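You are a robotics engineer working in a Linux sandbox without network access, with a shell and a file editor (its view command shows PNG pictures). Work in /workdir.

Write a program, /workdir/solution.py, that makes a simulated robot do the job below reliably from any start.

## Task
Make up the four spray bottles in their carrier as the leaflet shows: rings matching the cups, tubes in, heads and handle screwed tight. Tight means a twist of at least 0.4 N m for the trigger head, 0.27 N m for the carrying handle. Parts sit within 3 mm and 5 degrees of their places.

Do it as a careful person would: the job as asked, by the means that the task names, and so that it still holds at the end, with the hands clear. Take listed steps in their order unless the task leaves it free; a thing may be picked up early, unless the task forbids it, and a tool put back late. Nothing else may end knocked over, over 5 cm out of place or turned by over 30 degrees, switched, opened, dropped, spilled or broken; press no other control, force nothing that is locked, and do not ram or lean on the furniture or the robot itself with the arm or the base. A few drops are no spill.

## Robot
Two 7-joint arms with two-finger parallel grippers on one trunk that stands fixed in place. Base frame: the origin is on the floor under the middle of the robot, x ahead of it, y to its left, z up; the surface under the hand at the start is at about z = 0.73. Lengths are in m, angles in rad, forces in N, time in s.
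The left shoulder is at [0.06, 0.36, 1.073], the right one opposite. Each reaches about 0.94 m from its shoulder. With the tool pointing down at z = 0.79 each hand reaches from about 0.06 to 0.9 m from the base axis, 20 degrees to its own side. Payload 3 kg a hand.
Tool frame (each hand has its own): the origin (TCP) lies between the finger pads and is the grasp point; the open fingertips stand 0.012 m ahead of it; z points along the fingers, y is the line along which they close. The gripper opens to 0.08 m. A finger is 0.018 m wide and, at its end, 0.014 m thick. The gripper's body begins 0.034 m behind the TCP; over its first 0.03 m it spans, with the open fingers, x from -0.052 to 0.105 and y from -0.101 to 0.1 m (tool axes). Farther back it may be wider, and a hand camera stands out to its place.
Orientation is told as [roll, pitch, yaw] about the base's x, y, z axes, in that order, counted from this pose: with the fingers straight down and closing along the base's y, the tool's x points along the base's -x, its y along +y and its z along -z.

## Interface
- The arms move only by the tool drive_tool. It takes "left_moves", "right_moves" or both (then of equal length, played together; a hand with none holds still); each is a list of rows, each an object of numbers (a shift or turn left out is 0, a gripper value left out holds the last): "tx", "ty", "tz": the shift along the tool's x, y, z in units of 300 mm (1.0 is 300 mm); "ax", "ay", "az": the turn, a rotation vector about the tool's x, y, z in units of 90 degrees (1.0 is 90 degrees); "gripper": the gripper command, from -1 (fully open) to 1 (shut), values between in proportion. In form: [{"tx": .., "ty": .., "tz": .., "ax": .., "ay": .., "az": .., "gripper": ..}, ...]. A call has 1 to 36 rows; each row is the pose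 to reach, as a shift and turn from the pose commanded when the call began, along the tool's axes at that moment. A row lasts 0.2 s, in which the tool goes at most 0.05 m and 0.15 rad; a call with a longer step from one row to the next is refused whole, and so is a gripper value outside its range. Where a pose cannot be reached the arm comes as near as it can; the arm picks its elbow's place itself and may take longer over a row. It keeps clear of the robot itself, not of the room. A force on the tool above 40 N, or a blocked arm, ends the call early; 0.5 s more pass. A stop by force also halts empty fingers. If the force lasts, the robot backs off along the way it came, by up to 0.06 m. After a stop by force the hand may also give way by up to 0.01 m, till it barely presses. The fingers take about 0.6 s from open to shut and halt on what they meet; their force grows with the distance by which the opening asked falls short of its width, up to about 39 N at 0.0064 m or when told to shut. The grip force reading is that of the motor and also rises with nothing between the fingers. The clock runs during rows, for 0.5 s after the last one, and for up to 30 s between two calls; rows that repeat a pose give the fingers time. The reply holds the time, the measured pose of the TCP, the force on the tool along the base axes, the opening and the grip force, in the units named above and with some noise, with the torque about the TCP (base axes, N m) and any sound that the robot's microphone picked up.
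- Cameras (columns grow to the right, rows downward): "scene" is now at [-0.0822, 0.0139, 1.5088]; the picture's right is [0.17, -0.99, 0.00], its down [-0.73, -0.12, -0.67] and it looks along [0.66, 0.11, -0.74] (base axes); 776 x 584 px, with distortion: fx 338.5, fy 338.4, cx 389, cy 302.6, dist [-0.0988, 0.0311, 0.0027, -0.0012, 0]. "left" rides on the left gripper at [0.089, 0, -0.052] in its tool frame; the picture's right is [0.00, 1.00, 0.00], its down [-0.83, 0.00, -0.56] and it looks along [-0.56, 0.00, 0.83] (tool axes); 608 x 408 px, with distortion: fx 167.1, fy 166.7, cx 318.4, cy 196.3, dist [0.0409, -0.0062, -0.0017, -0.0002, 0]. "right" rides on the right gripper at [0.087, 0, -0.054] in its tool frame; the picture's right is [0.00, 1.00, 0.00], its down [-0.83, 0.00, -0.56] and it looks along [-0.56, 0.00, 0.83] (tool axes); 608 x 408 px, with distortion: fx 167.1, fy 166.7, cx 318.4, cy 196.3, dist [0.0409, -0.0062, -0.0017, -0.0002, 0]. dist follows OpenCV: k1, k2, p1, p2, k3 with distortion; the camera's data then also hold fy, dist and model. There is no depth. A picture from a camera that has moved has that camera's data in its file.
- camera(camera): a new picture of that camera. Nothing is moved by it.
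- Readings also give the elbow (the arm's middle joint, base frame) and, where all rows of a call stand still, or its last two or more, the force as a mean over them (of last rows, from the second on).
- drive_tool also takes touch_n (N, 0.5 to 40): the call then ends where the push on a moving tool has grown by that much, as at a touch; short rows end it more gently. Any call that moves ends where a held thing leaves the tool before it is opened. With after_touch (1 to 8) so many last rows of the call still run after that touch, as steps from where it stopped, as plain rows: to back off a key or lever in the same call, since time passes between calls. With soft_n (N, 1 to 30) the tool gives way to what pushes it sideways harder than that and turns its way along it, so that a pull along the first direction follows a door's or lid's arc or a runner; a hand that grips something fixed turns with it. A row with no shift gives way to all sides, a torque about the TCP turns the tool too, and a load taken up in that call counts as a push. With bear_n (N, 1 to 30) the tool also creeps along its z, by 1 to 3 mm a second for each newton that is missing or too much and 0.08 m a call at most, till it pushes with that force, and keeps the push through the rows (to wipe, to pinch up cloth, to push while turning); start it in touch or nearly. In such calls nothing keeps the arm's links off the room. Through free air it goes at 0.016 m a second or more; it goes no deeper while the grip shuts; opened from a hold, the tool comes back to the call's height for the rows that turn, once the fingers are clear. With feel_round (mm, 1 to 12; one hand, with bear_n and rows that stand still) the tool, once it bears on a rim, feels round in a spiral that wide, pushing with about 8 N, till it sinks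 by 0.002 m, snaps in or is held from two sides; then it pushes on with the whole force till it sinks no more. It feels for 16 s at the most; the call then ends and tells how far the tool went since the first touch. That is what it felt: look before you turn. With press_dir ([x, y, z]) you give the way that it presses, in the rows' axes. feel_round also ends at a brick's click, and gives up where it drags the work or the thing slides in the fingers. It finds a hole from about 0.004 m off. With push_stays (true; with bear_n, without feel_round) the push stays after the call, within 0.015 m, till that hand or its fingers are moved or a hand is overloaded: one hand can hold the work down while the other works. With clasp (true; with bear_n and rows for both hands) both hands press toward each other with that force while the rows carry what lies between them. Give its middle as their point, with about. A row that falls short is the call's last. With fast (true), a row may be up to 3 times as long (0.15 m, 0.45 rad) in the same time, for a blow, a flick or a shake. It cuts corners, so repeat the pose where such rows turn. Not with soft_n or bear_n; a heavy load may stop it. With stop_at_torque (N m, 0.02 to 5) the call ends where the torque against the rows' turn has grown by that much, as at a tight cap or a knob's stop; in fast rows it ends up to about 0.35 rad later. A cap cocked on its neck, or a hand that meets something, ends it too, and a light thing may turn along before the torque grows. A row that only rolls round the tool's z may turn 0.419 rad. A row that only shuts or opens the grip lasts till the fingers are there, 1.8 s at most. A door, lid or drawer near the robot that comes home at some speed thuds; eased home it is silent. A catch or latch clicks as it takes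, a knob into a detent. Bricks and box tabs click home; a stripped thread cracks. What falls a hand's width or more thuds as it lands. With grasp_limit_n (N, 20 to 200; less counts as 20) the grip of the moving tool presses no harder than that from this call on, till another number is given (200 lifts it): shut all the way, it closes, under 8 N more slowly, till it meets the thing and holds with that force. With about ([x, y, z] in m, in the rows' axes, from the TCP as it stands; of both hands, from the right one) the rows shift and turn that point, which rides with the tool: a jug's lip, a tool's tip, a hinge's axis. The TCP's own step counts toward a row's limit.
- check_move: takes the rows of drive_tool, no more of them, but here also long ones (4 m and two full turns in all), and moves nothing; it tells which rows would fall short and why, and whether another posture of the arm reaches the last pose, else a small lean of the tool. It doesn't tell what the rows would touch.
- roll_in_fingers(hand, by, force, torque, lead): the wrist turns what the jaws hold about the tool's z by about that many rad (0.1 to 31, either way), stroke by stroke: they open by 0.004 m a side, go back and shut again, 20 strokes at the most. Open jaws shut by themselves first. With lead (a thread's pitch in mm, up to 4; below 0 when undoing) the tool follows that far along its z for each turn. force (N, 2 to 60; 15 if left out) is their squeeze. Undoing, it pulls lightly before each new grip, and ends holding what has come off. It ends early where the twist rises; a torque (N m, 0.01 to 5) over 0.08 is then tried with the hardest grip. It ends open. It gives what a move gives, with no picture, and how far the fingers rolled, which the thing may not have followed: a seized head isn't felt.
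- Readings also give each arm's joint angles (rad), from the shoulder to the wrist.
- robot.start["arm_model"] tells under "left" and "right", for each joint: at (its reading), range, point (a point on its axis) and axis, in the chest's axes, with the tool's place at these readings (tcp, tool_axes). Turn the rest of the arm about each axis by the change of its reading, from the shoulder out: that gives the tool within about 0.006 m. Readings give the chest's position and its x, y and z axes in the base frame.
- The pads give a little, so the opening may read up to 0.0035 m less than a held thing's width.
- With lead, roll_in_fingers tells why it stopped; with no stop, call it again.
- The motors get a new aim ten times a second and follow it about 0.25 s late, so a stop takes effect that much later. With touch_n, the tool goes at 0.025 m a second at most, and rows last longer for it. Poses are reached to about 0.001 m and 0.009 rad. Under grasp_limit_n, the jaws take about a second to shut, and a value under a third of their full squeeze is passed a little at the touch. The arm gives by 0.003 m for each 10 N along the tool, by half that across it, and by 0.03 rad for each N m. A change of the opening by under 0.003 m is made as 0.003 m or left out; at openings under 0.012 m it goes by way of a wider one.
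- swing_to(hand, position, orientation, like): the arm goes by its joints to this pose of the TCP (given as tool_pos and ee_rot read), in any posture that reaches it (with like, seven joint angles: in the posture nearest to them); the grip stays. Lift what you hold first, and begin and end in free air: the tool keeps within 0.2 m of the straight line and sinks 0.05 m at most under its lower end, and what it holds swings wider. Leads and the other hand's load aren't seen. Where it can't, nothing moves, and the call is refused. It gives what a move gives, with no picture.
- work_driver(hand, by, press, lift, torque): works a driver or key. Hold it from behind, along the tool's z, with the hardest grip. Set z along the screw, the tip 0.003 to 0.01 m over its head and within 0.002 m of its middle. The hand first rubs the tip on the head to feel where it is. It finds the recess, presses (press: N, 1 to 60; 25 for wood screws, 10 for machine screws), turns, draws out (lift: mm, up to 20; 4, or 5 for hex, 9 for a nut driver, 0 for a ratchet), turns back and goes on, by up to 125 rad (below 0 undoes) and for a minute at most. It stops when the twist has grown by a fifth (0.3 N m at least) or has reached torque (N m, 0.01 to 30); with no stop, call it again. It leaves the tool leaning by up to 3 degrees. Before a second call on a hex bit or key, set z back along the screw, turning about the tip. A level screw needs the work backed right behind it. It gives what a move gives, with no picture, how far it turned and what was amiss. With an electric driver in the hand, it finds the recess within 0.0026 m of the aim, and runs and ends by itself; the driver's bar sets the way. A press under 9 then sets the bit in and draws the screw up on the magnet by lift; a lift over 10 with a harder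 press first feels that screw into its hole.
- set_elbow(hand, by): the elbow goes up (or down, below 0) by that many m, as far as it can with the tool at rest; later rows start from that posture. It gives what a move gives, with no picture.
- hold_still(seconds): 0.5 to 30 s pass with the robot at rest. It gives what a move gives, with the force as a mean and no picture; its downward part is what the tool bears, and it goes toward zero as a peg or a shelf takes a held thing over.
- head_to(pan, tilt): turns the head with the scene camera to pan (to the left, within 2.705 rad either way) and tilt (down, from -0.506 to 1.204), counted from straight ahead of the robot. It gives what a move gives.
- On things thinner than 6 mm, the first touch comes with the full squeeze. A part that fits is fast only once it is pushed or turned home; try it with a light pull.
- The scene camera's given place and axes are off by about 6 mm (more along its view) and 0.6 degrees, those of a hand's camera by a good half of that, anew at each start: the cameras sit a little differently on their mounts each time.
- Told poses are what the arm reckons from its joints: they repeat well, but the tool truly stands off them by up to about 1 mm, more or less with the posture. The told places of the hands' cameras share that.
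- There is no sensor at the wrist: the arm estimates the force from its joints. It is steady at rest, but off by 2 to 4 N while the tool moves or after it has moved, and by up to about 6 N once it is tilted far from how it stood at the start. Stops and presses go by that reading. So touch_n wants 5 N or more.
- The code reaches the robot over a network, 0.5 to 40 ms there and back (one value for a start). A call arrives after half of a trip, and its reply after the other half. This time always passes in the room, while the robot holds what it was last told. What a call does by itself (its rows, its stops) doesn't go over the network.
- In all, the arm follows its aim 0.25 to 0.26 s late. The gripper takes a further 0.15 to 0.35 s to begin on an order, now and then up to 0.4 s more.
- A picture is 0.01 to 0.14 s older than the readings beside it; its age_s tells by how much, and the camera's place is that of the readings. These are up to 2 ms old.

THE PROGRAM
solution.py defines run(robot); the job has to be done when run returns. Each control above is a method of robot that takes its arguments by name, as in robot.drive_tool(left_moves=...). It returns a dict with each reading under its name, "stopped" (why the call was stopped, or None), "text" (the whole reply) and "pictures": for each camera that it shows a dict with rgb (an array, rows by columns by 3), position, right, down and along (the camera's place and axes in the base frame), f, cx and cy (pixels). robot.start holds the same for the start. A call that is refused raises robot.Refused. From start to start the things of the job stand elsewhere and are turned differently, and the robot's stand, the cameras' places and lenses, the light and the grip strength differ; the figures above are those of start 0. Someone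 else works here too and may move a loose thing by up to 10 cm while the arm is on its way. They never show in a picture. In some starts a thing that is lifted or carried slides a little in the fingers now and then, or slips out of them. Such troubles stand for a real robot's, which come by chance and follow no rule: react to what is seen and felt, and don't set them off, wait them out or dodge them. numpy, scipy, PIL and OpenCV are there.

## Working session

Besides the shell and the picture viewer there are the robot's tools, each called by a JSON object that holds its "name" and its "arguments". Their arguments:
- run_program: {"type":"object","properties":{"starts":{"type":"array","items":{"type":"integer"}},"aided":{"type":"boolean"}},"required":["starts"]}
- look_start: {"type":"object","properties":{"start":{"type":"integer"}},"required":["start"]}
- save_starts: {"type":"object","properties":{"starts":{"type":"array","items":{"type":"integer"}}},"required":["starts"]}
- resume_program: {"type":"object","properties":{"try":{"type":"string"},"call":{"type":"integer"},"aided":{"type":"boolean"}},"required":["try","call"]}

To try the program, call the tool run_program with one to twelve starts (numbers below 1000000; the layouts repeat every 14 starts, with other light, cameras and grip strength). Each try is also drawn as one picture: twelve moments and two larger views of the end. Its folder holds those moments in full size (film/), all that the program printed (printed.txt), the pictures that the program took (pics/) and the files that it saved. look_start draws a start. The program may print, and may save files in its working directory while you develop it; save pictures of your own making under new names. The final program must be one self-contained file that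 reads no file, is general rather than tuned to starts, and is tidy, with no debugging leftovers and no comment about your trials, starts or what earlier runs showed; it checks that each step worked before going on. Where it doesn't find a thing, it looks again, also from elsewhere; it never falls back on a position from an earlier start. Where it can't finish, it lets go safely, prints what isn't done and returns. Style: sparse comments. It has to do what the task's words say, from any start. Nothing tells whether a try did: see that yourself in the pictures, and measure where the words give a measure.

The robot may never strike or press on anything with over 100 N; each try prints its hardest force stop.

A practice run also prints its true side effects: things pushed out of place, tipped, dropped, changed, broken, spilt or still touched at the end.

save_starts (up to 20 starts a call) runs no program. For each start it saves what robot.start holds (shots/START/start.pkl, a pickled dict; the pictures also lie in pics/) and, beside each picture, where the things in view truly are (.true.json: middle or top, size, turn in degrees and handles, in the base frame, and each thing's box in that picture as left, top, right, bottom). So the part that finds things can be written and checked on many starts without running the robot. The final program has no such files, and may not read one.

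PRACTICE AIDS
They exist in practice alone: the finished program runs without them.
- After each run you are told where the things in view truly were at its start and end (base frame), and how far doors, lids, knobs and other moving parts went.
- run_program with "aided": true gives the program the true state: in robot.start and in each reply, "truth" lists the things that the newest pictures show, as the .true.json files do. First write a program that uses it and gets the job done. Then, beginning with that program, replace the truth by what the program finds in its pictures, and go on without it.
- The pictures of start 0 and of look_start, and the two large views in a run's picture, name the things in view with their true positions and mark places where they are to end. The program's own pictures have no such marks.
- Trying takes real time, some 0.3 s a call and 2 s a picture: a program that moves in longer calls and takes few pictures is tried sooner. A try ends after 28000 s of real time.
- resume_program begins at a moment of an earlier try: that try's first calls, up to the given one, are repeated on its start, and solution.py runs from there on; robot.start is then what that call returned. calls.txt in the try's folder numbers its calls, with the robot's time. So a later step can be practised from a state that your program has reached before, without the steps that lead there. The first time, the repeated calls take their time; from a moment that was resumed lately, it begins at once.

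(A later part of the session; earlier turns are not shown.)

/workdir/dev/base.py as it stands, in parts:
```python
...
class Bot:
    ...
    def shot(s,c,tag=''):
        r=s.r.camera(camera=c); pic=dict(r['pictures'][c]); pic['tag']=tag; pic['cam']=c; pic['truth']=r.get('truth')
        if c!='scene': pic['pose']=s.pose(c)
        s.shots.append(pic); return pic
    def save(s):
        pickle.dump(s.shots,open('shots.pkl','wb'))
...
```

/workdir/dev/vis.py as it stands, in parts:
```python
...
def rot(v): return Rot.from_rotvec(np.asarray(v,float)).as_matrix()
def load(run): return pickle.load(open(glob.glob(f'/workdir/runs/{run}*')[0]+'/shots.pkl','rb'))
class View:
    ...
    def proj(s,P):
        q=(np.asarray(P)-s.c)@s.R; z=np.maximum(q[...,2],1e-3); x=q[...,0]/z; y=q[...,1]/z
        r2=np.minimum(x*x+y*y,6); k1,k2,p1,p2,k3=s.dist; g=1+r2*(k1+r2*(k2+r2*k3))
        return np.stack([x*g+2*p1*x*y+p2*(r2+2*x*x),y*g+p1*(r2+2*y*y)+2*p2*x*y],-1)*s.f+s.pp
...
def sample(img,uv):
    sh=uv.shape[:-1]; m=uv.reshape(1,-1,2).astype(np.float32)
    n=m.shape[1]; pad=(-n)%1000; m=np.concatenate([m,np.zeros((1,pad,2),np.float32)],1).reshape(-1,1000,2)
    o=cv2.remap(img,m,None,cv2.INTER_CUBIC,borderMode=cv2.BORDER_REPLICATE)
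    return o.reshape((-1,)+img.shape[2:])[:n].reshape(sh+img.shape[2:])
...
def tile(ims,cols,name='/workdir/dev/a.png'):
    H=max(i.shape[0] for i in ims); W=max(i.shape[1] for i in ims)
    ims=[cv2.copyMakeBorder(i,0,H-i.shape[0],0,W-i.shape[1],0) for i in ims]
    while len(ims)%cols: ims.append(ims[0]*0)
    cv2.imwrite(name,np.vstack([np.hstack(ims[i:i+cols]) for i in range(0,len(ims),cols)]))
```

View /workdir/dev/a.png

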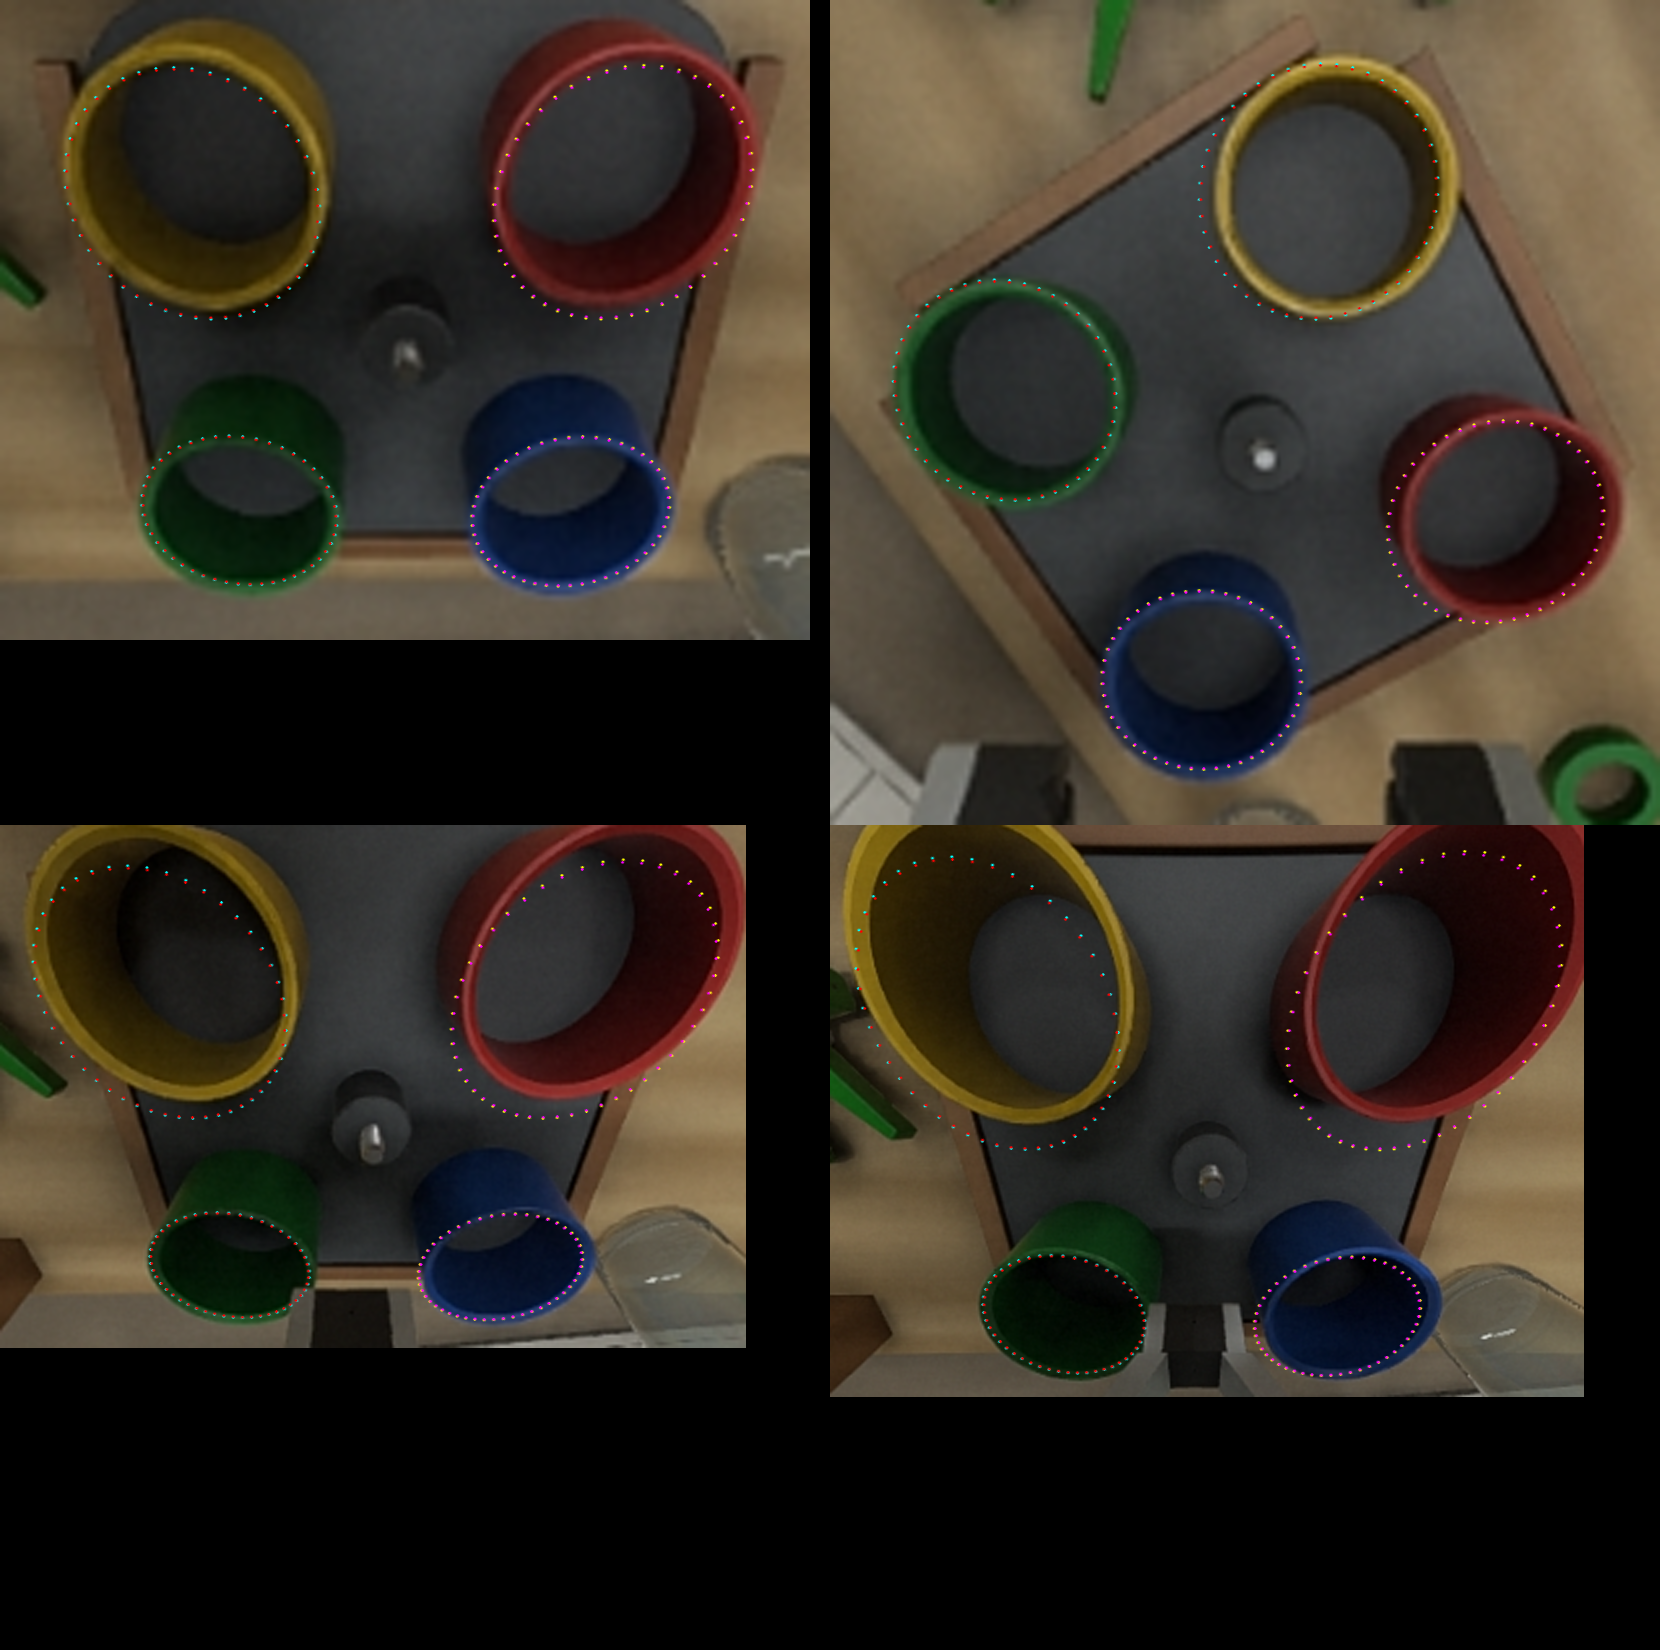

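```bash
cd /workdir/dev; cat > t2.py <<'E'
from vis import *
import json
CAR={0:(.65,.05),1:(.65,.05),2:(.6,.05),6:(.6,.05),3:(.75,-.05),4:(.65,0),5:(.7,0),7:(.55,.05),8:(.5,0),9:(.6,-.1),12:(.6,-.1),10:(.65,-.05),11:(.65,-.05),13:(.75,0)}
H=np.zeros((3,400,400)); tiles=[]
for ci,cam in enumerate(('scene','left','right')):
  for s in range(14):
    d=pickle.load(open(f'../shots/{s}/start.pkl','rb')); v=View(d['pictures'][cam]); cx,cy=CAR[s]
    gx,gy=np.meshgrid(np.arange(-.25,.1,.002),np.arange(-.45,.45,.002)); P=np.stack([gx+cx,gy+cy,gx*0+.75],-1)
    uv=v.proj(P); ok=(uv[...,0]>0)&(uv[...,0]<v.rgb.shape[1])&(uv[...,1]>0)&(uv[...,1]<(584 if cam=='scene' else 240))
    c=sample(v.img,uv)[ok]+4; c=np.maximum(c,1)
    a=np.log(c[:,0]/c[:,1]); b=np.log(c[:,2]/c[:,1])
    H[ci]+=np.histogram2d(b,a,400,[[-2.2,1.8],[-2,2]])[0]
    w=(a>0.1)&(a<0.35)&(b<-0.25)&(b>-0.7)
    g=(abs(a)<.15)&(abs(b)<.2)&(c[:,1]>np.median(c[w],0)[1]*1.0)
    print(cam,s,np.round(np.median(c[w],0)),np.round([np.median(a[w]),np.median(b[w])],2),np.round([np.median(a[g]),np.median(b[g])],2) if g.sum()>20 else '',end=' | ')
  print()
  aa,bb=np.meshgrid(np.linspace(-2,2,400),np.linspace(-2.2,1.8,400)); col=np.stack([np.exp(bb),aa*0+1,np.exp(aa)],-1); col/=col.max(-1,keepdims=True)
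  im=(col*np.clip(np.log1p(H[ci])/4,0,1)[...,None]*255).astype(np.uint8); im=cv2.resize(im,None,fx=1.5,fy=1.5)
  for k in np.arange(-2,2,.5):
      u=int((k+2)*150); cv2.line(im,(u,0),(u,600),(60,60,60)); cv2.putText(im,str(k),(u,12),0,.4,(255,255,255)); u=int((k+2.2)*150); cv2.line(im,(0,u),(600,u),(60,60,60)); cv2.putText(im,str(k),(0,u),0,.4,(255,255,255))
  tiles.append(im)
tile(tiles,3)
E
python3 t2.py
```

```text
scene 0 [114.  93.  64.] [ 0.21 -0.37] [ 0.04 -0.12] | scene 1 [125. 105.  73.] [ 0.17 -0.36] [-0.02 -0.06] | scene 2 [148. 130.  94.] [ 0.12 -0.32] [-0.03 -0.07] | scene 3 [174. 153. 115.] [ 0.13 -0.28] [-0.04  0.02] | scene 4 [139. 119.  87.] [ 0.15 -0.32] [-0.03 -0.02] | scene 5 [120. 102.  71.] [ 0.16 -0.36] [-0.02 -0.06] | scene 6 [141. 118.  81.] [ 0.18 -0.37] [ 0.   -0.07] | scene 7 [134. 114.  81.] [ 0.16 -0.34] [-0.02 -0.05] | scene 8 [115. 102.  76.] [ 0.12 -0.3 ] [-0.05 -0.05] | scene 9 [147. 123.  87.] [ 0.18 -0.34] [-0.01 -0.04] | scene 10 [100.  89.  64.] [ 0.12 -0.33] [-0.06 -0.06] | scene 11 [122. 107.  77.] [ 0.13 -0.33] [-0.04 -0.08] | scene 12 [116. 101.  76.] [ 0.14 -0.28] [-0.05  0.02] | scene 13 [149. 123.  84.] [ 0.18 -0.37] [ 0.   -0.06] | 
left 0 [112.  97.  70.] [ 0.14 -0.34] [-0.03 -0.07] | left 1 [136. 114.  83.] [ 0.17 -0.31] [-0.01 -0.02] | left 2 [154. 134.  97.] [ 0.13 -0.31] [-0.02 -0.04] | left 3 [201. 170. 126.] [ 0.17 -0.29] [ 0.   -0.02] | left 4 [113. 100.  74.] [ 0.12 -0.29] [ 0.06 -0.16] | left 5 [138. 113.  80.] [ 0.2  -0.34] [ 0.02 -0.05] | left 6 [147. 122.  87.] [ 0.19 -0.34] [ 0.03 -0.08] | left 7 [123. 106.  78.] [ 0.14 -0.31] [ 0.   -0.09] | left 8 [104.  88.  66.] [ 0.16 -0.28] [ 0.11 -0.17] | left 9 [160. 131.  95.] [ 0.19 -0.32] [ 0.02 -0.04] | left 10 [133. 109.  76.] [ 0.2  -0.36] [ 0.03 -0.07] | left 11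 [119. 106.  78.] [ 0.12 -0.3 ] [-0.03 -0.09] | left 12 [135. 118.  88.] [ 0.14 -0.29] [ 0.01 -0.11] | left 13 [158. 140.  99.] [ 0.12 -0.34] [-0.06 -0.02] | 
right 0 [106.  89.  64.] [ 0.17 -0.34] [ 0.01 -0.07] | right 1 [127. 108.  77.] [ 0.17 -0.34] [-0.01 -0.04] | right 2 [134. 118.  86.] [ 0.12 -0.31] [-0.03 -0.07] | right 3 [202. 174. 128.] [ 0.15 -0.29] [-0.01 -0.01] | right 4 [117. 103.  77.] [ 0.13 -0.28] [-0.05  0.02] | right 5 [133. 111.  77.] [ 0.18 -0.36] [-0.   -0.05] | right 6 [128. 109.  78.] [ 0.16 -0.34] [-0.02 -0.03] | right 7 [130. 109.  78.] [ 0.17 -0.33] [-0.   -0.05] | right 8 [85. 69. 49.] [ 0.2  -0.34] [-0.06 -0.09] | right 9 [147. 122.  85.] [ 0.18 -0.36] [ 0.   -0.06] | right 10 [120. 104.  75.] [ 0.15 -0.32] [-0.03 -0.05] | right 11 [127. 105.  76.] [ 0.18 -0.32] [ 0.01 -0.03] | right 12 [124. 109.  83.] [ 0.13 -0.27] [ 0.08 -0.17] | right 13 [139. 117.  79.] [ 0.17 -0.38] [-0.01 -0.06] | 
```

View /workdir/dev/a.png

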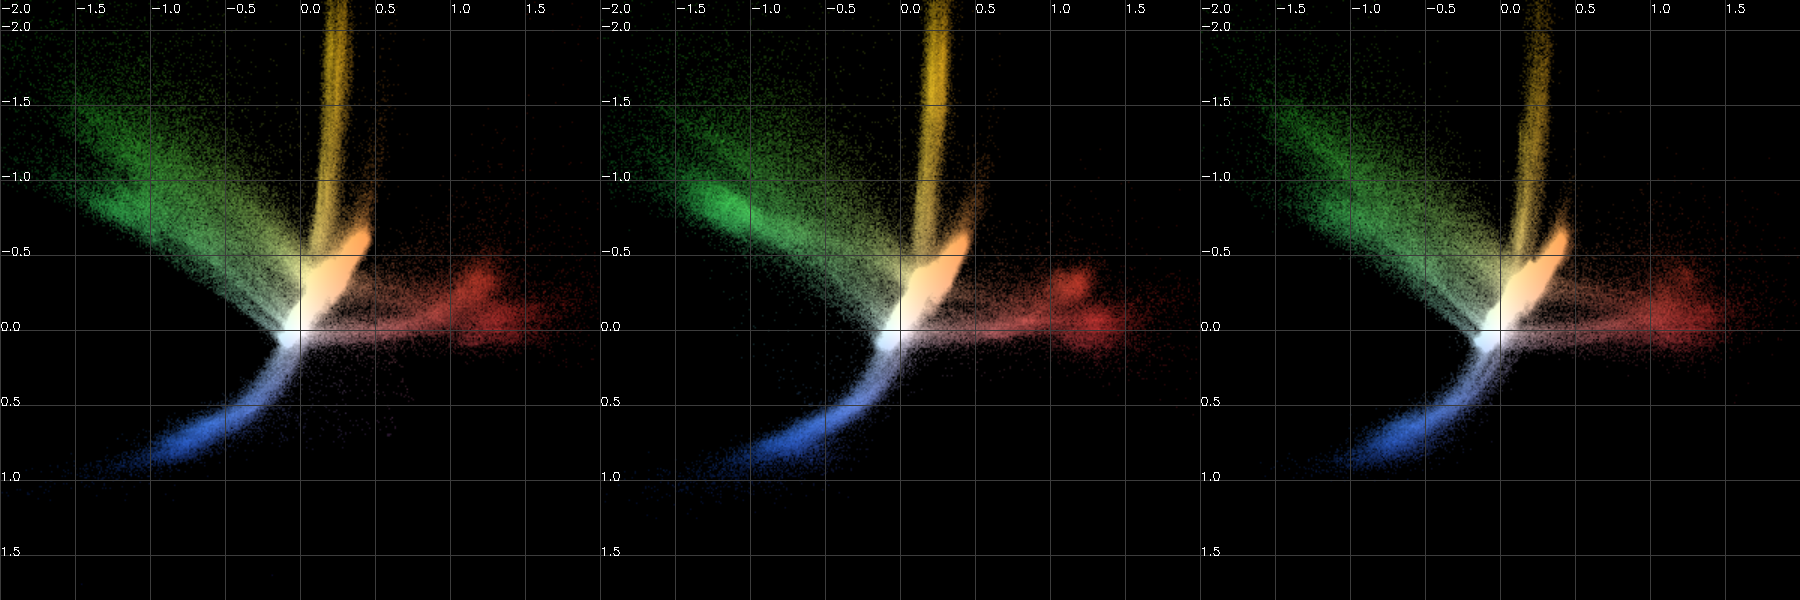

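```bash
cd /workdir/dev; cat > p1_geom.py <<'E'
import cv2
import numpy as np
from scipy.spatial import ConvexHull
from scipy.spatial.transform import Rotation

DEG = np.pi / 180
X, Y, Z = np.eye(3)
DOWN = np.diag([-1.0, 1.0, -1.0])


def vec(*a):
    return np.array(a, float)


def norm(v):
    return float(np.linalg.norm(v))


def unit(v):
    v = np.asarray(v, float)
    return v / (np.linalg.norm(v, axis=-1, keepdims=True) + 1e-12)


def flat(v):
    return vec(v[0], v[1], 0)


def level(p, z):
    return vec(p[0], p[1], z)


def wrap(a):
    return (a + np.pi) % (2 * np.pi) - np.pi


def rot(v):
    return cv2.Rodrigues(np.asarray(v, float))[0]


def rotvec(R):
    return Rotation.from_matrix(R).as_rotvec()


def angle(a, b):
    return float(np.arccos(np.clip(unit(a) @ unit(b), -1, 1)))


def heading(a):
    return vec(np.cos(a), np.sin(a), 0)


def bearing(v):
    return float(np.arctan2(v[1], v[0]))


def align(a, b):
    """The shortest turn that takes direction a to direction b."""
    return rot(unit(np.cross(a, b)) * angle(a, b))


def axes(z, y):
    """Axes with the given z, and y as near to the given one as may be."""
    z = unit(z)
    x = unit(np.cross(y, z))
    return np.c_[x, np.cross(z, x), z]


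class Pose:
    def __init__(self, p=(0, 0, 0), R=np.eye(3)):
        self.p, self.R = np.array(p, float), np.array(R, float)

    def __mul__(self, other):
        return Pose(self.p + self.R @ other.p, self.R @ other.R)

    def __call__(self, points):
        return np.asarray(points) @ self.R.T + self.p

    def inv(self):
        return Pose(-self.R.T @ self.p, self.R.T)

    def shifted(self, d):
        return Pose(self.p + d, self.R)

    def turned(self, w, about=None):
        about = self.p if about is None else about
        return Pose(about + rot(w) @ (self.p - about), rot(w) @ self.R)

    def toward(self, other, share):
        return Pose(self.p + share * (other.p - self.p), rot(share * rotvec(other.R @ self.R.T)) @ self.R)

    @property
    def z(self):
        return self.R[:, 2]


def circle(r, z, n=32):
    a = np.arange(n) * 2 * np.pi / n
    return np.c_[r * np.cos(a), r * np.sin(a), np.full(n, z)]


def box(x, y, z):
    return np.array([[a, b, c] for a in x for b in y for c in z], float)


class Solid:
    """A convex piece of a part; bore is (radius, low z, high z) of a hole along z."""

    def __init__(self, verts, colour=None, bore=None):
        self.verts, self.colour, self.bore = np.asarray(verts, float), colour, bore
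        hull = ConvexHull(self.verts)
        self.faces = hull.equations
        self.planes = self.faces[np.unique(self.faces.round(5), axis=0, return_index=True)[1]]
        self.edges = np.array([(i, j, *np.delete(tri, k)) for i, tri in enumerate(hull.simplices)
                               for k, j in enumerate(hull.neighbors[i]) if i < j])
        self.middle = self.verts.mean(0)
        self.radius = np.linalg.norm(self.verts - self.middle, axis=1).max()

    def through_bore(self, eye, points):
        r, lo, hi = self.bore
        d = points - eye
        return np.all([np.hypot(*(eye + d * ((z - eye[2]) / (d[:, 2:] + 1e-12)))[:, :2].T) < r for z in (lo, hi)], 0)

    def entry(self, eye, points):
        """Where the rays from eye enter the solid (1 is at the point), inf where they miss."""
        a = self.planes[:, :3] @ eye + self.planes[:, 3]
        b = (points - eye) @ self.planes[:, :3].T
        t = -a / np.where(abs(b) < 1e-12, 1e-12, b)
        first, last = np.where(b < 0, t, 0).max(1), np.where(b >= 0, t, np.inf).min(1)
        hit = first < last
        if self.bore:
            hit &= ~self.through_bore(eye, points)
        return np.where(hit, first, np.inf)

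    def outline(self, eye, step):
        """Points of the outline seen from eye, with their tangents and outward directions."""
        front = self.faces[:, :3] @ eye + self.faces[:, 3] > 0
        e = self.edges[front[self.edges[:, 0]] != front[self.edges[:, 1]]]
        a, d = self.verts[e[:, 2]], self.verts[e[:, 3]] - self.verts[e[:, 2]]
        ends = np.r_[0, np.cumsum(np.linalg.norm(np.cross(d, unit(a - eye)), axis=1))]
        s = np.arange(step / 2, ends[-1], step)
        i = np.searchsorted(ends, s) - 1
        P, T = a[i] + d[i] * ((s - ends[i]) / np.diff(ends)[i])[:, None], unit(d[i])
        N = unit(np.cross(T, P - eye))
        N *= np.sign(np.sum(N * (P - self.middle), 1))[:, None]
        if self.bore:
            r, lo, hi = self.bore
            n = max(8, int(2 * np.pi * r / step))
            Q, inward = np.r_[circle(r, lo, n), circle(r, hi, n)], -np.tile(circle(1, 0, n), (2, 1))
            seen = self.through_bore(eye, Q + 3e-4 * inward)
            P, T, N = np.r_[P, Q[seen]], np.r_[T, np.cross(inward[seen], Z)], np.r_[N, inward[seen]]
        return P, T, N

    def distance(self, points):
        """A lower bound of the distance from outside; negative within."""
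        return (points @ self.planes[:, :3].T + self.planes[:, 3]).max(1)


def lathe(profile, colour=None, bore=None, n=32):
    return Solid(np.vstack([circle(r, z, n) for r, z in profile]), colour, bore)


def tube(r, lo, hi, colour=None, inner=None, n=32):
    return lathe([(r, lo), (r, hi)], colour, inner and (inner, lo, hi), n)
E
cat > p2_view.py <<'E'


def ramp(v, lo, hi):
    return np.clip((v - lo) / (hi - lo), 0, 1)


def sample(image, uv):
    pts = uv.reshape(-1, 2).astype(np.float32)
    n = len(pts)
    pts = np.r_[pts, np.zeros((-n % 512 + 512, 2), np.float32)].reshape(-1, 512, 2)
    out = cv2.remap(image, pts, None, cv2.INTER_CUBIC, borderMode=cv2.BORDER_REPLICATE)
    return out.reshape((-1,) + image.shape[2:])[:n].reshape(uv.shape[:-1] + image.shape[2:])


class View:
    """A picture with its camera. mount is the camera's shift and turn from where it is told to be."""

    def __init__(self, pic, mount=np.zeros(6), blockers=(), cast=np.ones(3)):
        self.rgb = pic['rgb'].astype(np.float32) / np.float32(cast)
        self.told = Pose(pic['position'], Rotation.from_matrix(np.c_[pic['right'], pic['down'], pic['along']]).as_matrix())
        self.f, self.centre = vec(pic['f'], pic.get('fy', pic['f'])), vec(pic['cx'], pic['cy'])
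        self.dist = np.array(pic.get('dist', np.zeros(5)), float)
        self.mount, self.blockers, self.maps = mount, blockers, {}
        self.size = vec(self.rgb.shape[1], self.rgb.shape[0])

    @property
    def pose(self):
        return self.told * Pose(self.mount[:3], rot(self.mount[3:]))

    def project(self, points):
        q = self.pose.inv()(points)
        x, y = np.moveaxis(q[..., :2] / np.maximum(q[..., 2:], 1e-3), -1, 0)
        r2 = np.minimum(x * x + y * y, 6)
        k1, k2, p1, p2, k3 = self.dist
        g = 1 + r2 * (k1 + r2 * (k2 + r2 * k3))
        return np.stack([x * g + 2 * p1 * x * y + p2 * (r2 + 2 * x * x),
                         y * g + p1 * (r2 + 2 * y * y) + 2 * p2 * x * y], -1) * self.f + self.centre

    def rays(self, uv):
        K = np.array([[self.f[0], 0, self.centre[0]], [0, self.f[1], self.centre[1]], [0, 0, 1]])
        q = cv2.undistortPointsIter(np.reshape(uv, (-1, 1, 2)).astype(float), K, self.dist, None, None, (3, 20, 1e-6))[:, 0]
        return (np.c_[q, np.ones(len(q))] @ self.pose.R.T).reshape(np.shape(uv)[:-1] + (3,))

    def at_height(self, uv, z):
        d, eye = self.rays(uv), self.pose.p
        return eye + d * ((z - eye[2]) / np.minimum(d[..., 2:], -1e-3))

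    def shows(self, points, margin=3):
        """Which points lie in the picture with nothing of the hand in front."""
        uv = self.project(points)
        ok = np.all((uv > margin) & (uv < self.size - 1 - margin), 1) & ((points - self.pose.p) @ self.pose.z > 0.01)
        return ok & ~hidden(self.pose.p, points, self.blockers)

    def share(self, colour):
        """For each pixel, from 0 to 1, how well it fits the colour."""
        if 'a' not in self.maps:
            r, g, b = np.moveaxis(np.log(cv2.GaussianBlur(self.rgb, (0, 0), 0.6) + 4), -1, 0)
            self.maps.update(a=r - g, b=b - g, light=g)
        if colour not in self.maps:
            a, b, light = self.maps['a'], self.maps['b'], self.maps['light']
            rule = {'red': lambda: ramp(a + 0.5 * b, 0.25, 0.55),
                    'yellow': lambda: ramp(-b - 1.2 * a, 0.3, 0.65) * ramp(a, -0.15, 0.0) * ramp(a, 0.55, 0.42),
                    'green': lambda: ramp(-a, 0.15, 0.45) * ramp(-b, 0.05, 0.25),
                    'blue': lambda: ramp(b, 0.15, 0.4),
                    'white': lambda: ramp(a - 0.5 * b, 0.22, 0.1) * ramp(a, -0.3, -0.15) * ramp(abs(b), 0.35, 0.2) * ramp(light, 3.3, 3.7),
                    'black': lambda: ramp(light, 3.9, 3.4) * ramp(np.hypot(a, b), 0.45, 0.3)}[colour]
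            self.maps[colour] = rule().astype(np.float32)
        return self.maps[colour]


def hidden(eye, points, things):
    out = np.zeros(len(points), bool)
    for pose, solids in things:
        back = pose.inv()
        e, q = back(eye), back(points)
        for s in solids:
            out |= s.entry(e, q) < 0.99
    return out


def contour(view, pose, solids, others=(), spacing=2.0):
    """The visible outline of a part: points in its frame, their pixels, outward normals there, and colours."""
    eye = pose.inv()(view.pose.p)
    found = []
    for s in solids:
        if s.colour is None:
            continue
        pixel = norm(s.middle - eye) / view.f[0]
        P, T, N = s.outline(eye, spacing * pixel)
        beside = P + N * pixel
        ok = np.ones(len(P), bool)
        for o in solids:
            if o is not s:
                ok &= o.entry(eye, beside) > (1e9 if o.colour == s.colour else 1.0)
        found.append((P[ok], T[ok], N[ok], np.full(ok.sum(), s.colour)))
    P, T, N, colours = (np.concatenate(a) for a in zip(*found))
    ok = view.shows(pose(P)) & ~hidden(view.pose.p, pose(P), others)
    P, T, N, colours = P[ok], T[ok], N[ok], colours[ok]
    uv = view.project(pose(P))
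    t = unit(view.project(pose(P + 1e-4 * T)) - uv)
    n = np.c_[t[:, 1], -t[:, 0]]
    n *= np.sign(np.sum(n * (view.project(pose(P + 1e-4 * N)) - uv), 1))[:, None]
    return P, uv, n, colours


def find_edges(view, uv, n, colours, reach):
    """For each outline point the offset along its normal to where its colour ends, and whether it does."""
    s = np.arange(-reach - 2.5, reach + 2.51, 0.5)
    line = uv[:, None] + s[:, None] * n[:, None]
    side = 0.7 * np.c_[-n[:, 1], n[:, 0]][:, None]
    rgb = (sample(view.rgb, line + side) + sample(view.rgb, line - side)) / 2
    slope = np.zeros(line.shape[:2])
    slope[:, 1:-1] = np.linalg.norm(rgb[:, 2:] - rgb[:, :-2], axis=2)
    score = np.zeros(line.shape[:2])
    for colour in set(colours):
        rows = colours == colour
        if colour == 'any':
            score[rows, 5:-5] = ramp(slope[rows, 5:-5], 0, 15) + slope[rows, 5:-5] / 200
        else:
            m = sample(view.share(colour), line[rows])
            score[rows, 4:-4] = (m[:, :-8] + m[:, 2:-6] + m[:, 3:-5] - m[:, 5:-3] - m[:, 6:-2] - m[:, 8:]) / 3
    rows = np.arange(len(uv))
    i = np.argmax(score * (1 - 0.4 * (s / (reach + 1)) ** 2), 1)
    ok = score[rows, i] > 0.3
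    near = np.clip(i[:, None] + np.arange(-2, 3), 2, len(s) - 3)
    i = near[rows, np.argmax(slope[rows[:, None], near], 1)]
    a, b, c = slope[rows, i - 1], slope[rows, i], slope[rows, i + 1]
    offset = s[i] + 0.5 * np.clip((a - c) / (2 * np.minimum(a - 2 * b + c, -1e-3)), -1, 1)
    return offset, ok & (abs(offset) <= reach + 0.5)


def fit(x, sigma, sights, reaches=(8, 5, 3, 2, 1.5), mean=None):
    """Fits parameters, with a prior, so that outlines meet edges.

    sights(x) lists (view, pose, solids, others). Returns the parameters, the share of the outline
    that lies on an edge, and the parameters' spread."""
    x, sigma = np.array(x, float), np.array(sigma, float)
    mean = x.copy() if mean is None else mean
    agreement, spread = 0.0, sigma
    for reach in reaches:
        marks, total = [], 0
        for view, pose, solids, others in sights(x):
            P, uv, n, colours = contour(view, pose, solids, others)
            offset, ok = find_edges(view, uv, n, colours, reach)
            marks.append((P[ok], n[ok], (uv + offset[:, None] * n)[ok]))
            total += len(P)

        def misses(y):
            return np.concatenate([np.sum((s[0].project(s[1](P)) - edge) * n, 1) for s, (P, n, edge) in zip(sights(y), marks)])

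        r = misses(x)
        if len(r) < 6:
            return x, 0.0, sigma
        J = np.stack([(misses(x + 1e-3 * sigma * e) - r) / 1e-3 for e in np.eye(len(x))], 1)
        step = np.zeros(len(x))
        for scale in np.geomspace(reach, max(0.4, reach / 4), 5):
            w = 1 / (1 + ((r + J @ step) / scale) ** 2) / (4 * max(0.4, reach / 4) ** 2)
            H = J.T @ (J * w[:, None]) + np.eye(len(x))
            step = -np.linalg.solve(H, J.T @ (w * r) + (x - mean) / sigma)
        x = x + step * sigma
        agreement = np.sum(abs(misses(x)) < 0.8) / total
        spread = sigma * np.sqrt(np.diag(np.linalg.inv(H)))
    return x, float(agreement), spread
E
cat > dv.py <<'E'
import os
os.environ['OMP_NUM_THREADS']='1'; os.environ['OPENBLAS_NUM_THREADS']='1'
import glob,pickle,json,time,sys
for f in sorted(glob.glob('/workdir/dev/p[0-9]*_*.py')): exec(compile(open(f).read(),f,'exec'))
np.set_printoptions(precision=4,suppress=True,linewidth=200)
CAR={0:(.65,.05),1:(.65,.05),2:(.6,.05),6:(.6,.05),3:(.75,-.05),4:(.65,0),5:(.7,0),7:(.55,.05),8:(.5,0),9:(.6,-.1),12:(.6,-.1),10:(.65,-.05),11:(.65,-.05),13:(.75,0)}
def load(run): return pickle.load(open(glob.glob(f'/workdir/runs/{run}*')[0]+'/shots.pkl','rb'))
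def overlay(v,uv,sc=4,pad=12,flip=False,size=None,text=None):
    if not isinstance(uv,list): uv=[uv]
    a=np.vstack(uv)
    b=[max(0,int(a[:,0].min())-pad),max(0,int(a[:,1].min())-pad),min(int(v.size[0]),int(a[:,0].max())+pad),min(int(v.size[1]),int(a[:,1].max())+pad)] if len(a) else [0,0,608,408]
    if b[2]-b[0]<5 or b[3]-b[1]<5: b=[0,0,608,408]
    if size: sc=size/max(b[2]-b[0],b[3]-b[1])
    im=cv2.resize(np.clip(v.rgb[b[1]:b[3],b[0]:b[2],::-1]*1.25,0,255).astype(np.uint8),None,fx=sc,fy=sc,interpolation=cv2.INTER_CUBIC)
    cols=[(0,255,255),(255,0,255),(255,255,0),(0,0,255)]
    for i,u in enumerate(uv):
        for q in np.clip((u-b[:2]+0.5)*sc-0.5,-999,9999): cv2.circle(im,(int(round(q[0]*16)),int(round(q[1]*16))),14,cols[i%4],-1,cv2.LINE_AA,4)
    im=im[::-1,::-1].copy() if flip else im
    if text: cv2.putText(im,text,(3,14),0,0.45,(0,255,255),1,cv2.LINE_AA)
    return im
def tile(ims,cols,name='/workdir/dev/a.png'):
    H=max(i.shape[0] for i in ims); W=max(i.shape[1] for i in ims)
    ims=[cv2.copyMakeBorder(i,0,H-i.shape[0],0,W-i.shape[1],0) for i in ims]
    while len(ims)%cols: ims.append(ims[0]*0)
    cv2.imwrite(name,np.vstack([np.hstack(ims[i:i+cols]) for i in range(0,len(ims),cols)]))
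def fit_shape(x,sigma,sights,reaches,verbose=True):
    """like fit, but solids may depend on x: residual by nearest outline point"""
    x=np.array(x,float); sigma=np.array(sigma,float); mean=x.copy()
    for reach in reaches:
        marks=[]
        for view,pose,solids,others in sights(x):
            P,uv,n,col=contour(view,pose,solids,others); off,ok=find_edges(view,uv,n,col,reach)
            P=P[ok]
            # bind each point to the closest hull edge of its solid, or to a bore circle
            binds=[]
            best=np.full(len(P),1e9); B=np.zeros((len(P),4))
            for k,s in enumerate(solids):
                a=s.verts[s.edges[:,2]]; d=s.verts[s.edges[:,3]]-a
                t=np.clip(np.einsum('pej,ej->pe',P[:,None]-a,d)/np.sum(d*d,1),0,1); dist=np.linalg.norm(a+t[...,None]*d-P[:,None],axis=2); j=dist.argmin(1) if len(P) else np.zeros(0,int); r=np.arange(len(P)); m=dist[r,j]<best
                best[m]=dist[r,j][m]; B[m]=np.c_[np.full(len(P),k),s.edges[j,2],s.edges[j,3],t[r,j]][m]
                if s.bore:
                    for w in (1,2):
                        dd=np.hypot(np.hypot(P[:,0],P[:,1])-s.bore[0],P[:,2]-s.bore[w]); m=dd<best; best[m]=dd[m]; B[m]=np.c_[np.full(len(P),k),np.full(len(P),-w),np.zeros(len(P)),np.arctan2(P[:,1],P[:,0])][m]
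            marks.append((B,n[ok],(uv+off[:,None]*n)[ok]))
        def misses(y,split=False):
            out=[]
            for (view,pose,solids,_),(B,n,e) in zip(sights(y),marks):
                P=np.zeros((len(B),3))
                for k,s in enumerate(solids):
                    m=(B[:,0]==k)&(B[:,1]>=0); b=B[m]; P[m]=s.verts[b[:,1].astype(int)]*(1-b[:,3:])+s.verts[b[:,2].astype(int)]*b[:,3:]
                    for w in (1,2):
                        m=(B[:,0]==k)&(B[:,1]==-w)
                        if m.any(): P[m]=np.c_[s.bore[0]*np.cos(B[m,3]),s.bore[0]*np.sin(B[m,3]),np.full(m.sum(),s.bore[w])]
                out.append(np.sum((view.project(pose(P))-e)*n,1))
            return out if split else np.concatenate(out)
        r=misses(x); J=np.stack([(misses(x+1e-3*sigma*e)-r)/1e-3 for e in np.eye(len(x))],1); step=np.zeros(len(x))
        for scale in np.geomspace(reach,max(.4,reach/4),5):
            w=1/(1+((r+J@step)/scale)**2)/(4*max(.4,reach/4)**2); H=J.T@(J*w[:,None])+np.eye(len(x)); step=-np.linalg.solve(H,J.T@(w*r)+(x-mean)/sigma)
        x=x+step*sigma; r=misses(x)
        if verbose: print(reach,len(r),'med',round(np.median(abs(r)),3),'in',round(np.mean(abs(r)<.8),2))
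    sights(x)
    return x,sigma*np.sqrt(np.diag(np.linalg.inv(H))),misses(x,True),marks
E
cat > t1.py <<'E'
from dv import *
sh=load('006')+load('005')[:3]
M={'left':np.zeros(6),'right':np.zeros(6)}
BL=[Solid(box((-.012,.012),(-.075,.075),(-.04,.014))),Solid(box((-.03,.035),(-.11,.11),(-.1,-.032)))]
V=[View(p,M[p['cam']],[(Pose(*p['pose']),BL)]) for p in sh]
CUP={'blue':(1,1),'green':(1,-1),'red':(-1,1),'yellow':(-1,-1)}
def sights(x):
    M['right'][:]=x[9:15]; M['left'][:]=x[15:21]
    cx,cy,yaw,dx,dy,zt,ro,ri,zb=x[:9]; C=Pose([cx,cy,0],rot([0,0,yaw]))
    cups={k:(C*Pose([sx*dx,sy*dy,0]),[tube(ro,zb,zt,k,ri)]) for k,(sx,sy) in CUP.items()}
    return [(v,*cups[k],[cups[j] for j in CUP if j!=k]) for v in V for k in CUP]
x=np.r_[0.65,0.05,0,0.052,0.052,0.785,0.033,0.029,0.748,np.zeros(12)]
sg=np.r_[.01,.01,.05,[.005]*6,np.tile([.003]*3+[.006]*3,2)]
t=time.time()
x,sp,r,mk=fit_shape(x,sg,sights,[10,8,5,3,2,1.5,1.5]); print(time.time()-t)
print(x[:9],'\n',x[9:]*1000,'\n',sp*1000)
for j,v in enumerate(V):
    rr=np.concatenate(r[4*j:4*j+4]); nn=np.vstack([m[1] for m in mk[4*j:4*j+4]]); m=abs(rr)<1
    print(j,np.round(np.linalg.lstsq(nn[m],rr[m],rcond=None)[0],2),end=' ')
for j in (0,7):
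    v=V[j]; T=Pose(*sh[j]['pose']).inv()*v.pose; print('\n',T.p,T.z,T.R[:,0])
np.save('fix1.npy',x[9:]); S=sights(x)
tile([overlay(V[j],[contour(*s)[1] for s in S[4*j:4*j+4]],size=560) for j in (0,11,14)],3)
E
python3 t1.py
```

```text
10 6593 med 0.735 in 0.54
8 7566 med 0.317 in 0.82
5 7975 med 0.327 in 0.82
3 7892 med 0.32 in 0.83
2 7770 med 0.307 in 0.85
1.5 7702 med 0.294 in 0.86
1.5 7692 med 0.292 in 0.86
3.5516204833984375
[0.6396 0.0557 0.0017 0.0526 0.0526 0.7878 0.032  0.0287 0.748 ] 
 [ -0.9462  -0.0997  -3.7781 -10.088    4.2093   2.5185  -0.901    2.9973   3.7429  -0.142   -0.0044  -3.1017] 
 [0.0405 0.0418 0.7541 0.0315 0.0343 0.1323 0.027  0.0306 0.1371 0.0898 0.0941 0.1395 0.3584 0.3778 0.7614 0.3114 0.3217 0.1955 1.2034 1.1653 0.8909]
0 [ 0.17 -0.04] 1 [0.02 0.28] 2 [-0.08  0.26] 3 [-0.02  0.12] 4 [-0.05 -0.36] 5 [ 0.15 -0.11] 6 [-0.03  0.24] 7 [-0.14 -0.05] 8 [0.21 0.18] 9 [-0.03  0.02] 10 [-0.05 -0.07] 11 [-0.13 -0.44] 12 [-0.29  0.08] 13 [0.36 0.14] 14 [0.32 0.05] 15 [-0.56 -0.24] 16 [ 0.19 -0.08] 
 [ 0.0888 -0.0009 -0.0569] [-0.5695  0.0045  0.822 ] [ 0.001   1.     -0.0048]

 [ 0.0822  0.     -0.0521] [-0.5618  0.0007  0.8273] [0.0034 1.     0.0014]
```

View /workdir/dev/a.png

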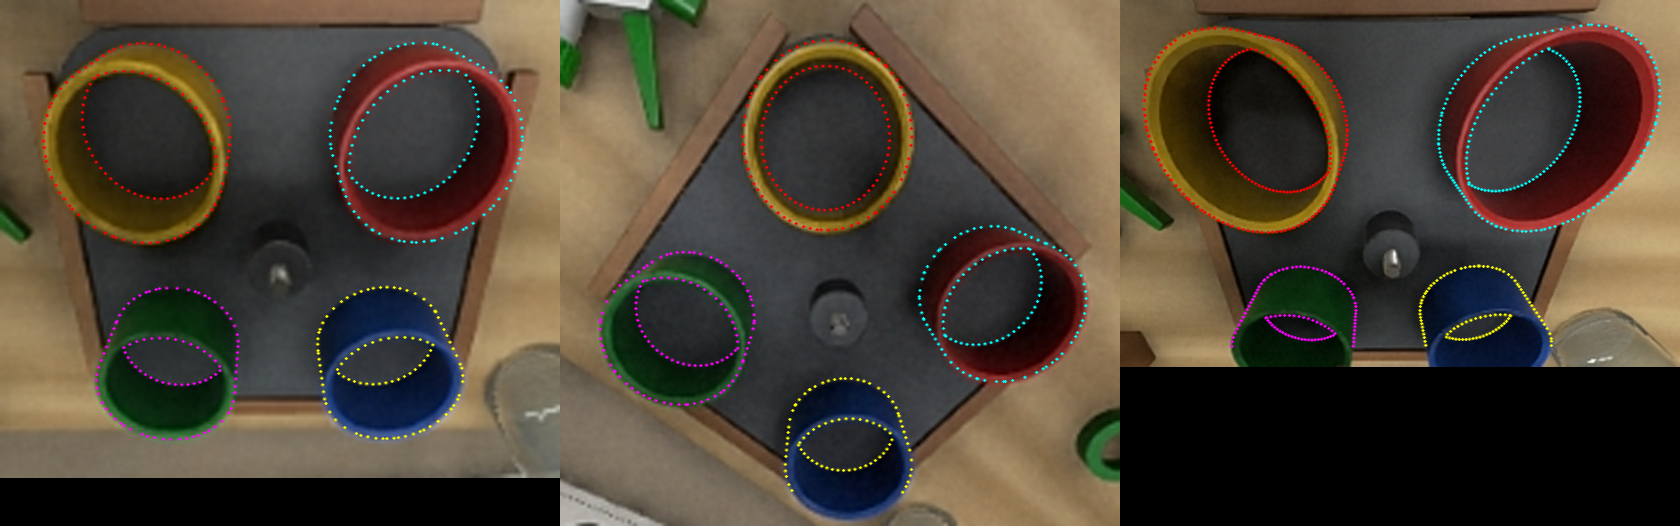

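```bash
cd /workdir/dev; cat > t3.py <<'E'
from dv import *
sh=load('006'); fx=np.load('fix1.npy'); M={'right':fx[:6],'left':fx[6:]}
ims=[]
def edges(b):
    P=[]
    for i in range(8):
        for j in range(i):
            if np.sum(b[i]!=b[j])==1: P.append(np.linspace(b[i],b[j],10))
    return np.vstack(P)
for j,gap in ((0,.08),(7,.08),(2,.04),(9,.04),(4,0),(11,0)):
    v=View(sh[j],M[sh[j]['cam']]); T=Pose(*sh[j]['pose'])
    uv=[v.project(T(edges(box((-.009,.009),(s*gap/2,s*(gap/2+.014)),(-.008,.012))))) for s in ((1,) if gap else (1,-1))]
    ims.append(overlay(v,uv,sc=6,pad=22,text=f'{j}'))
tile(ims,3)
E
python3 t3.py
```

```text
(no output)
```

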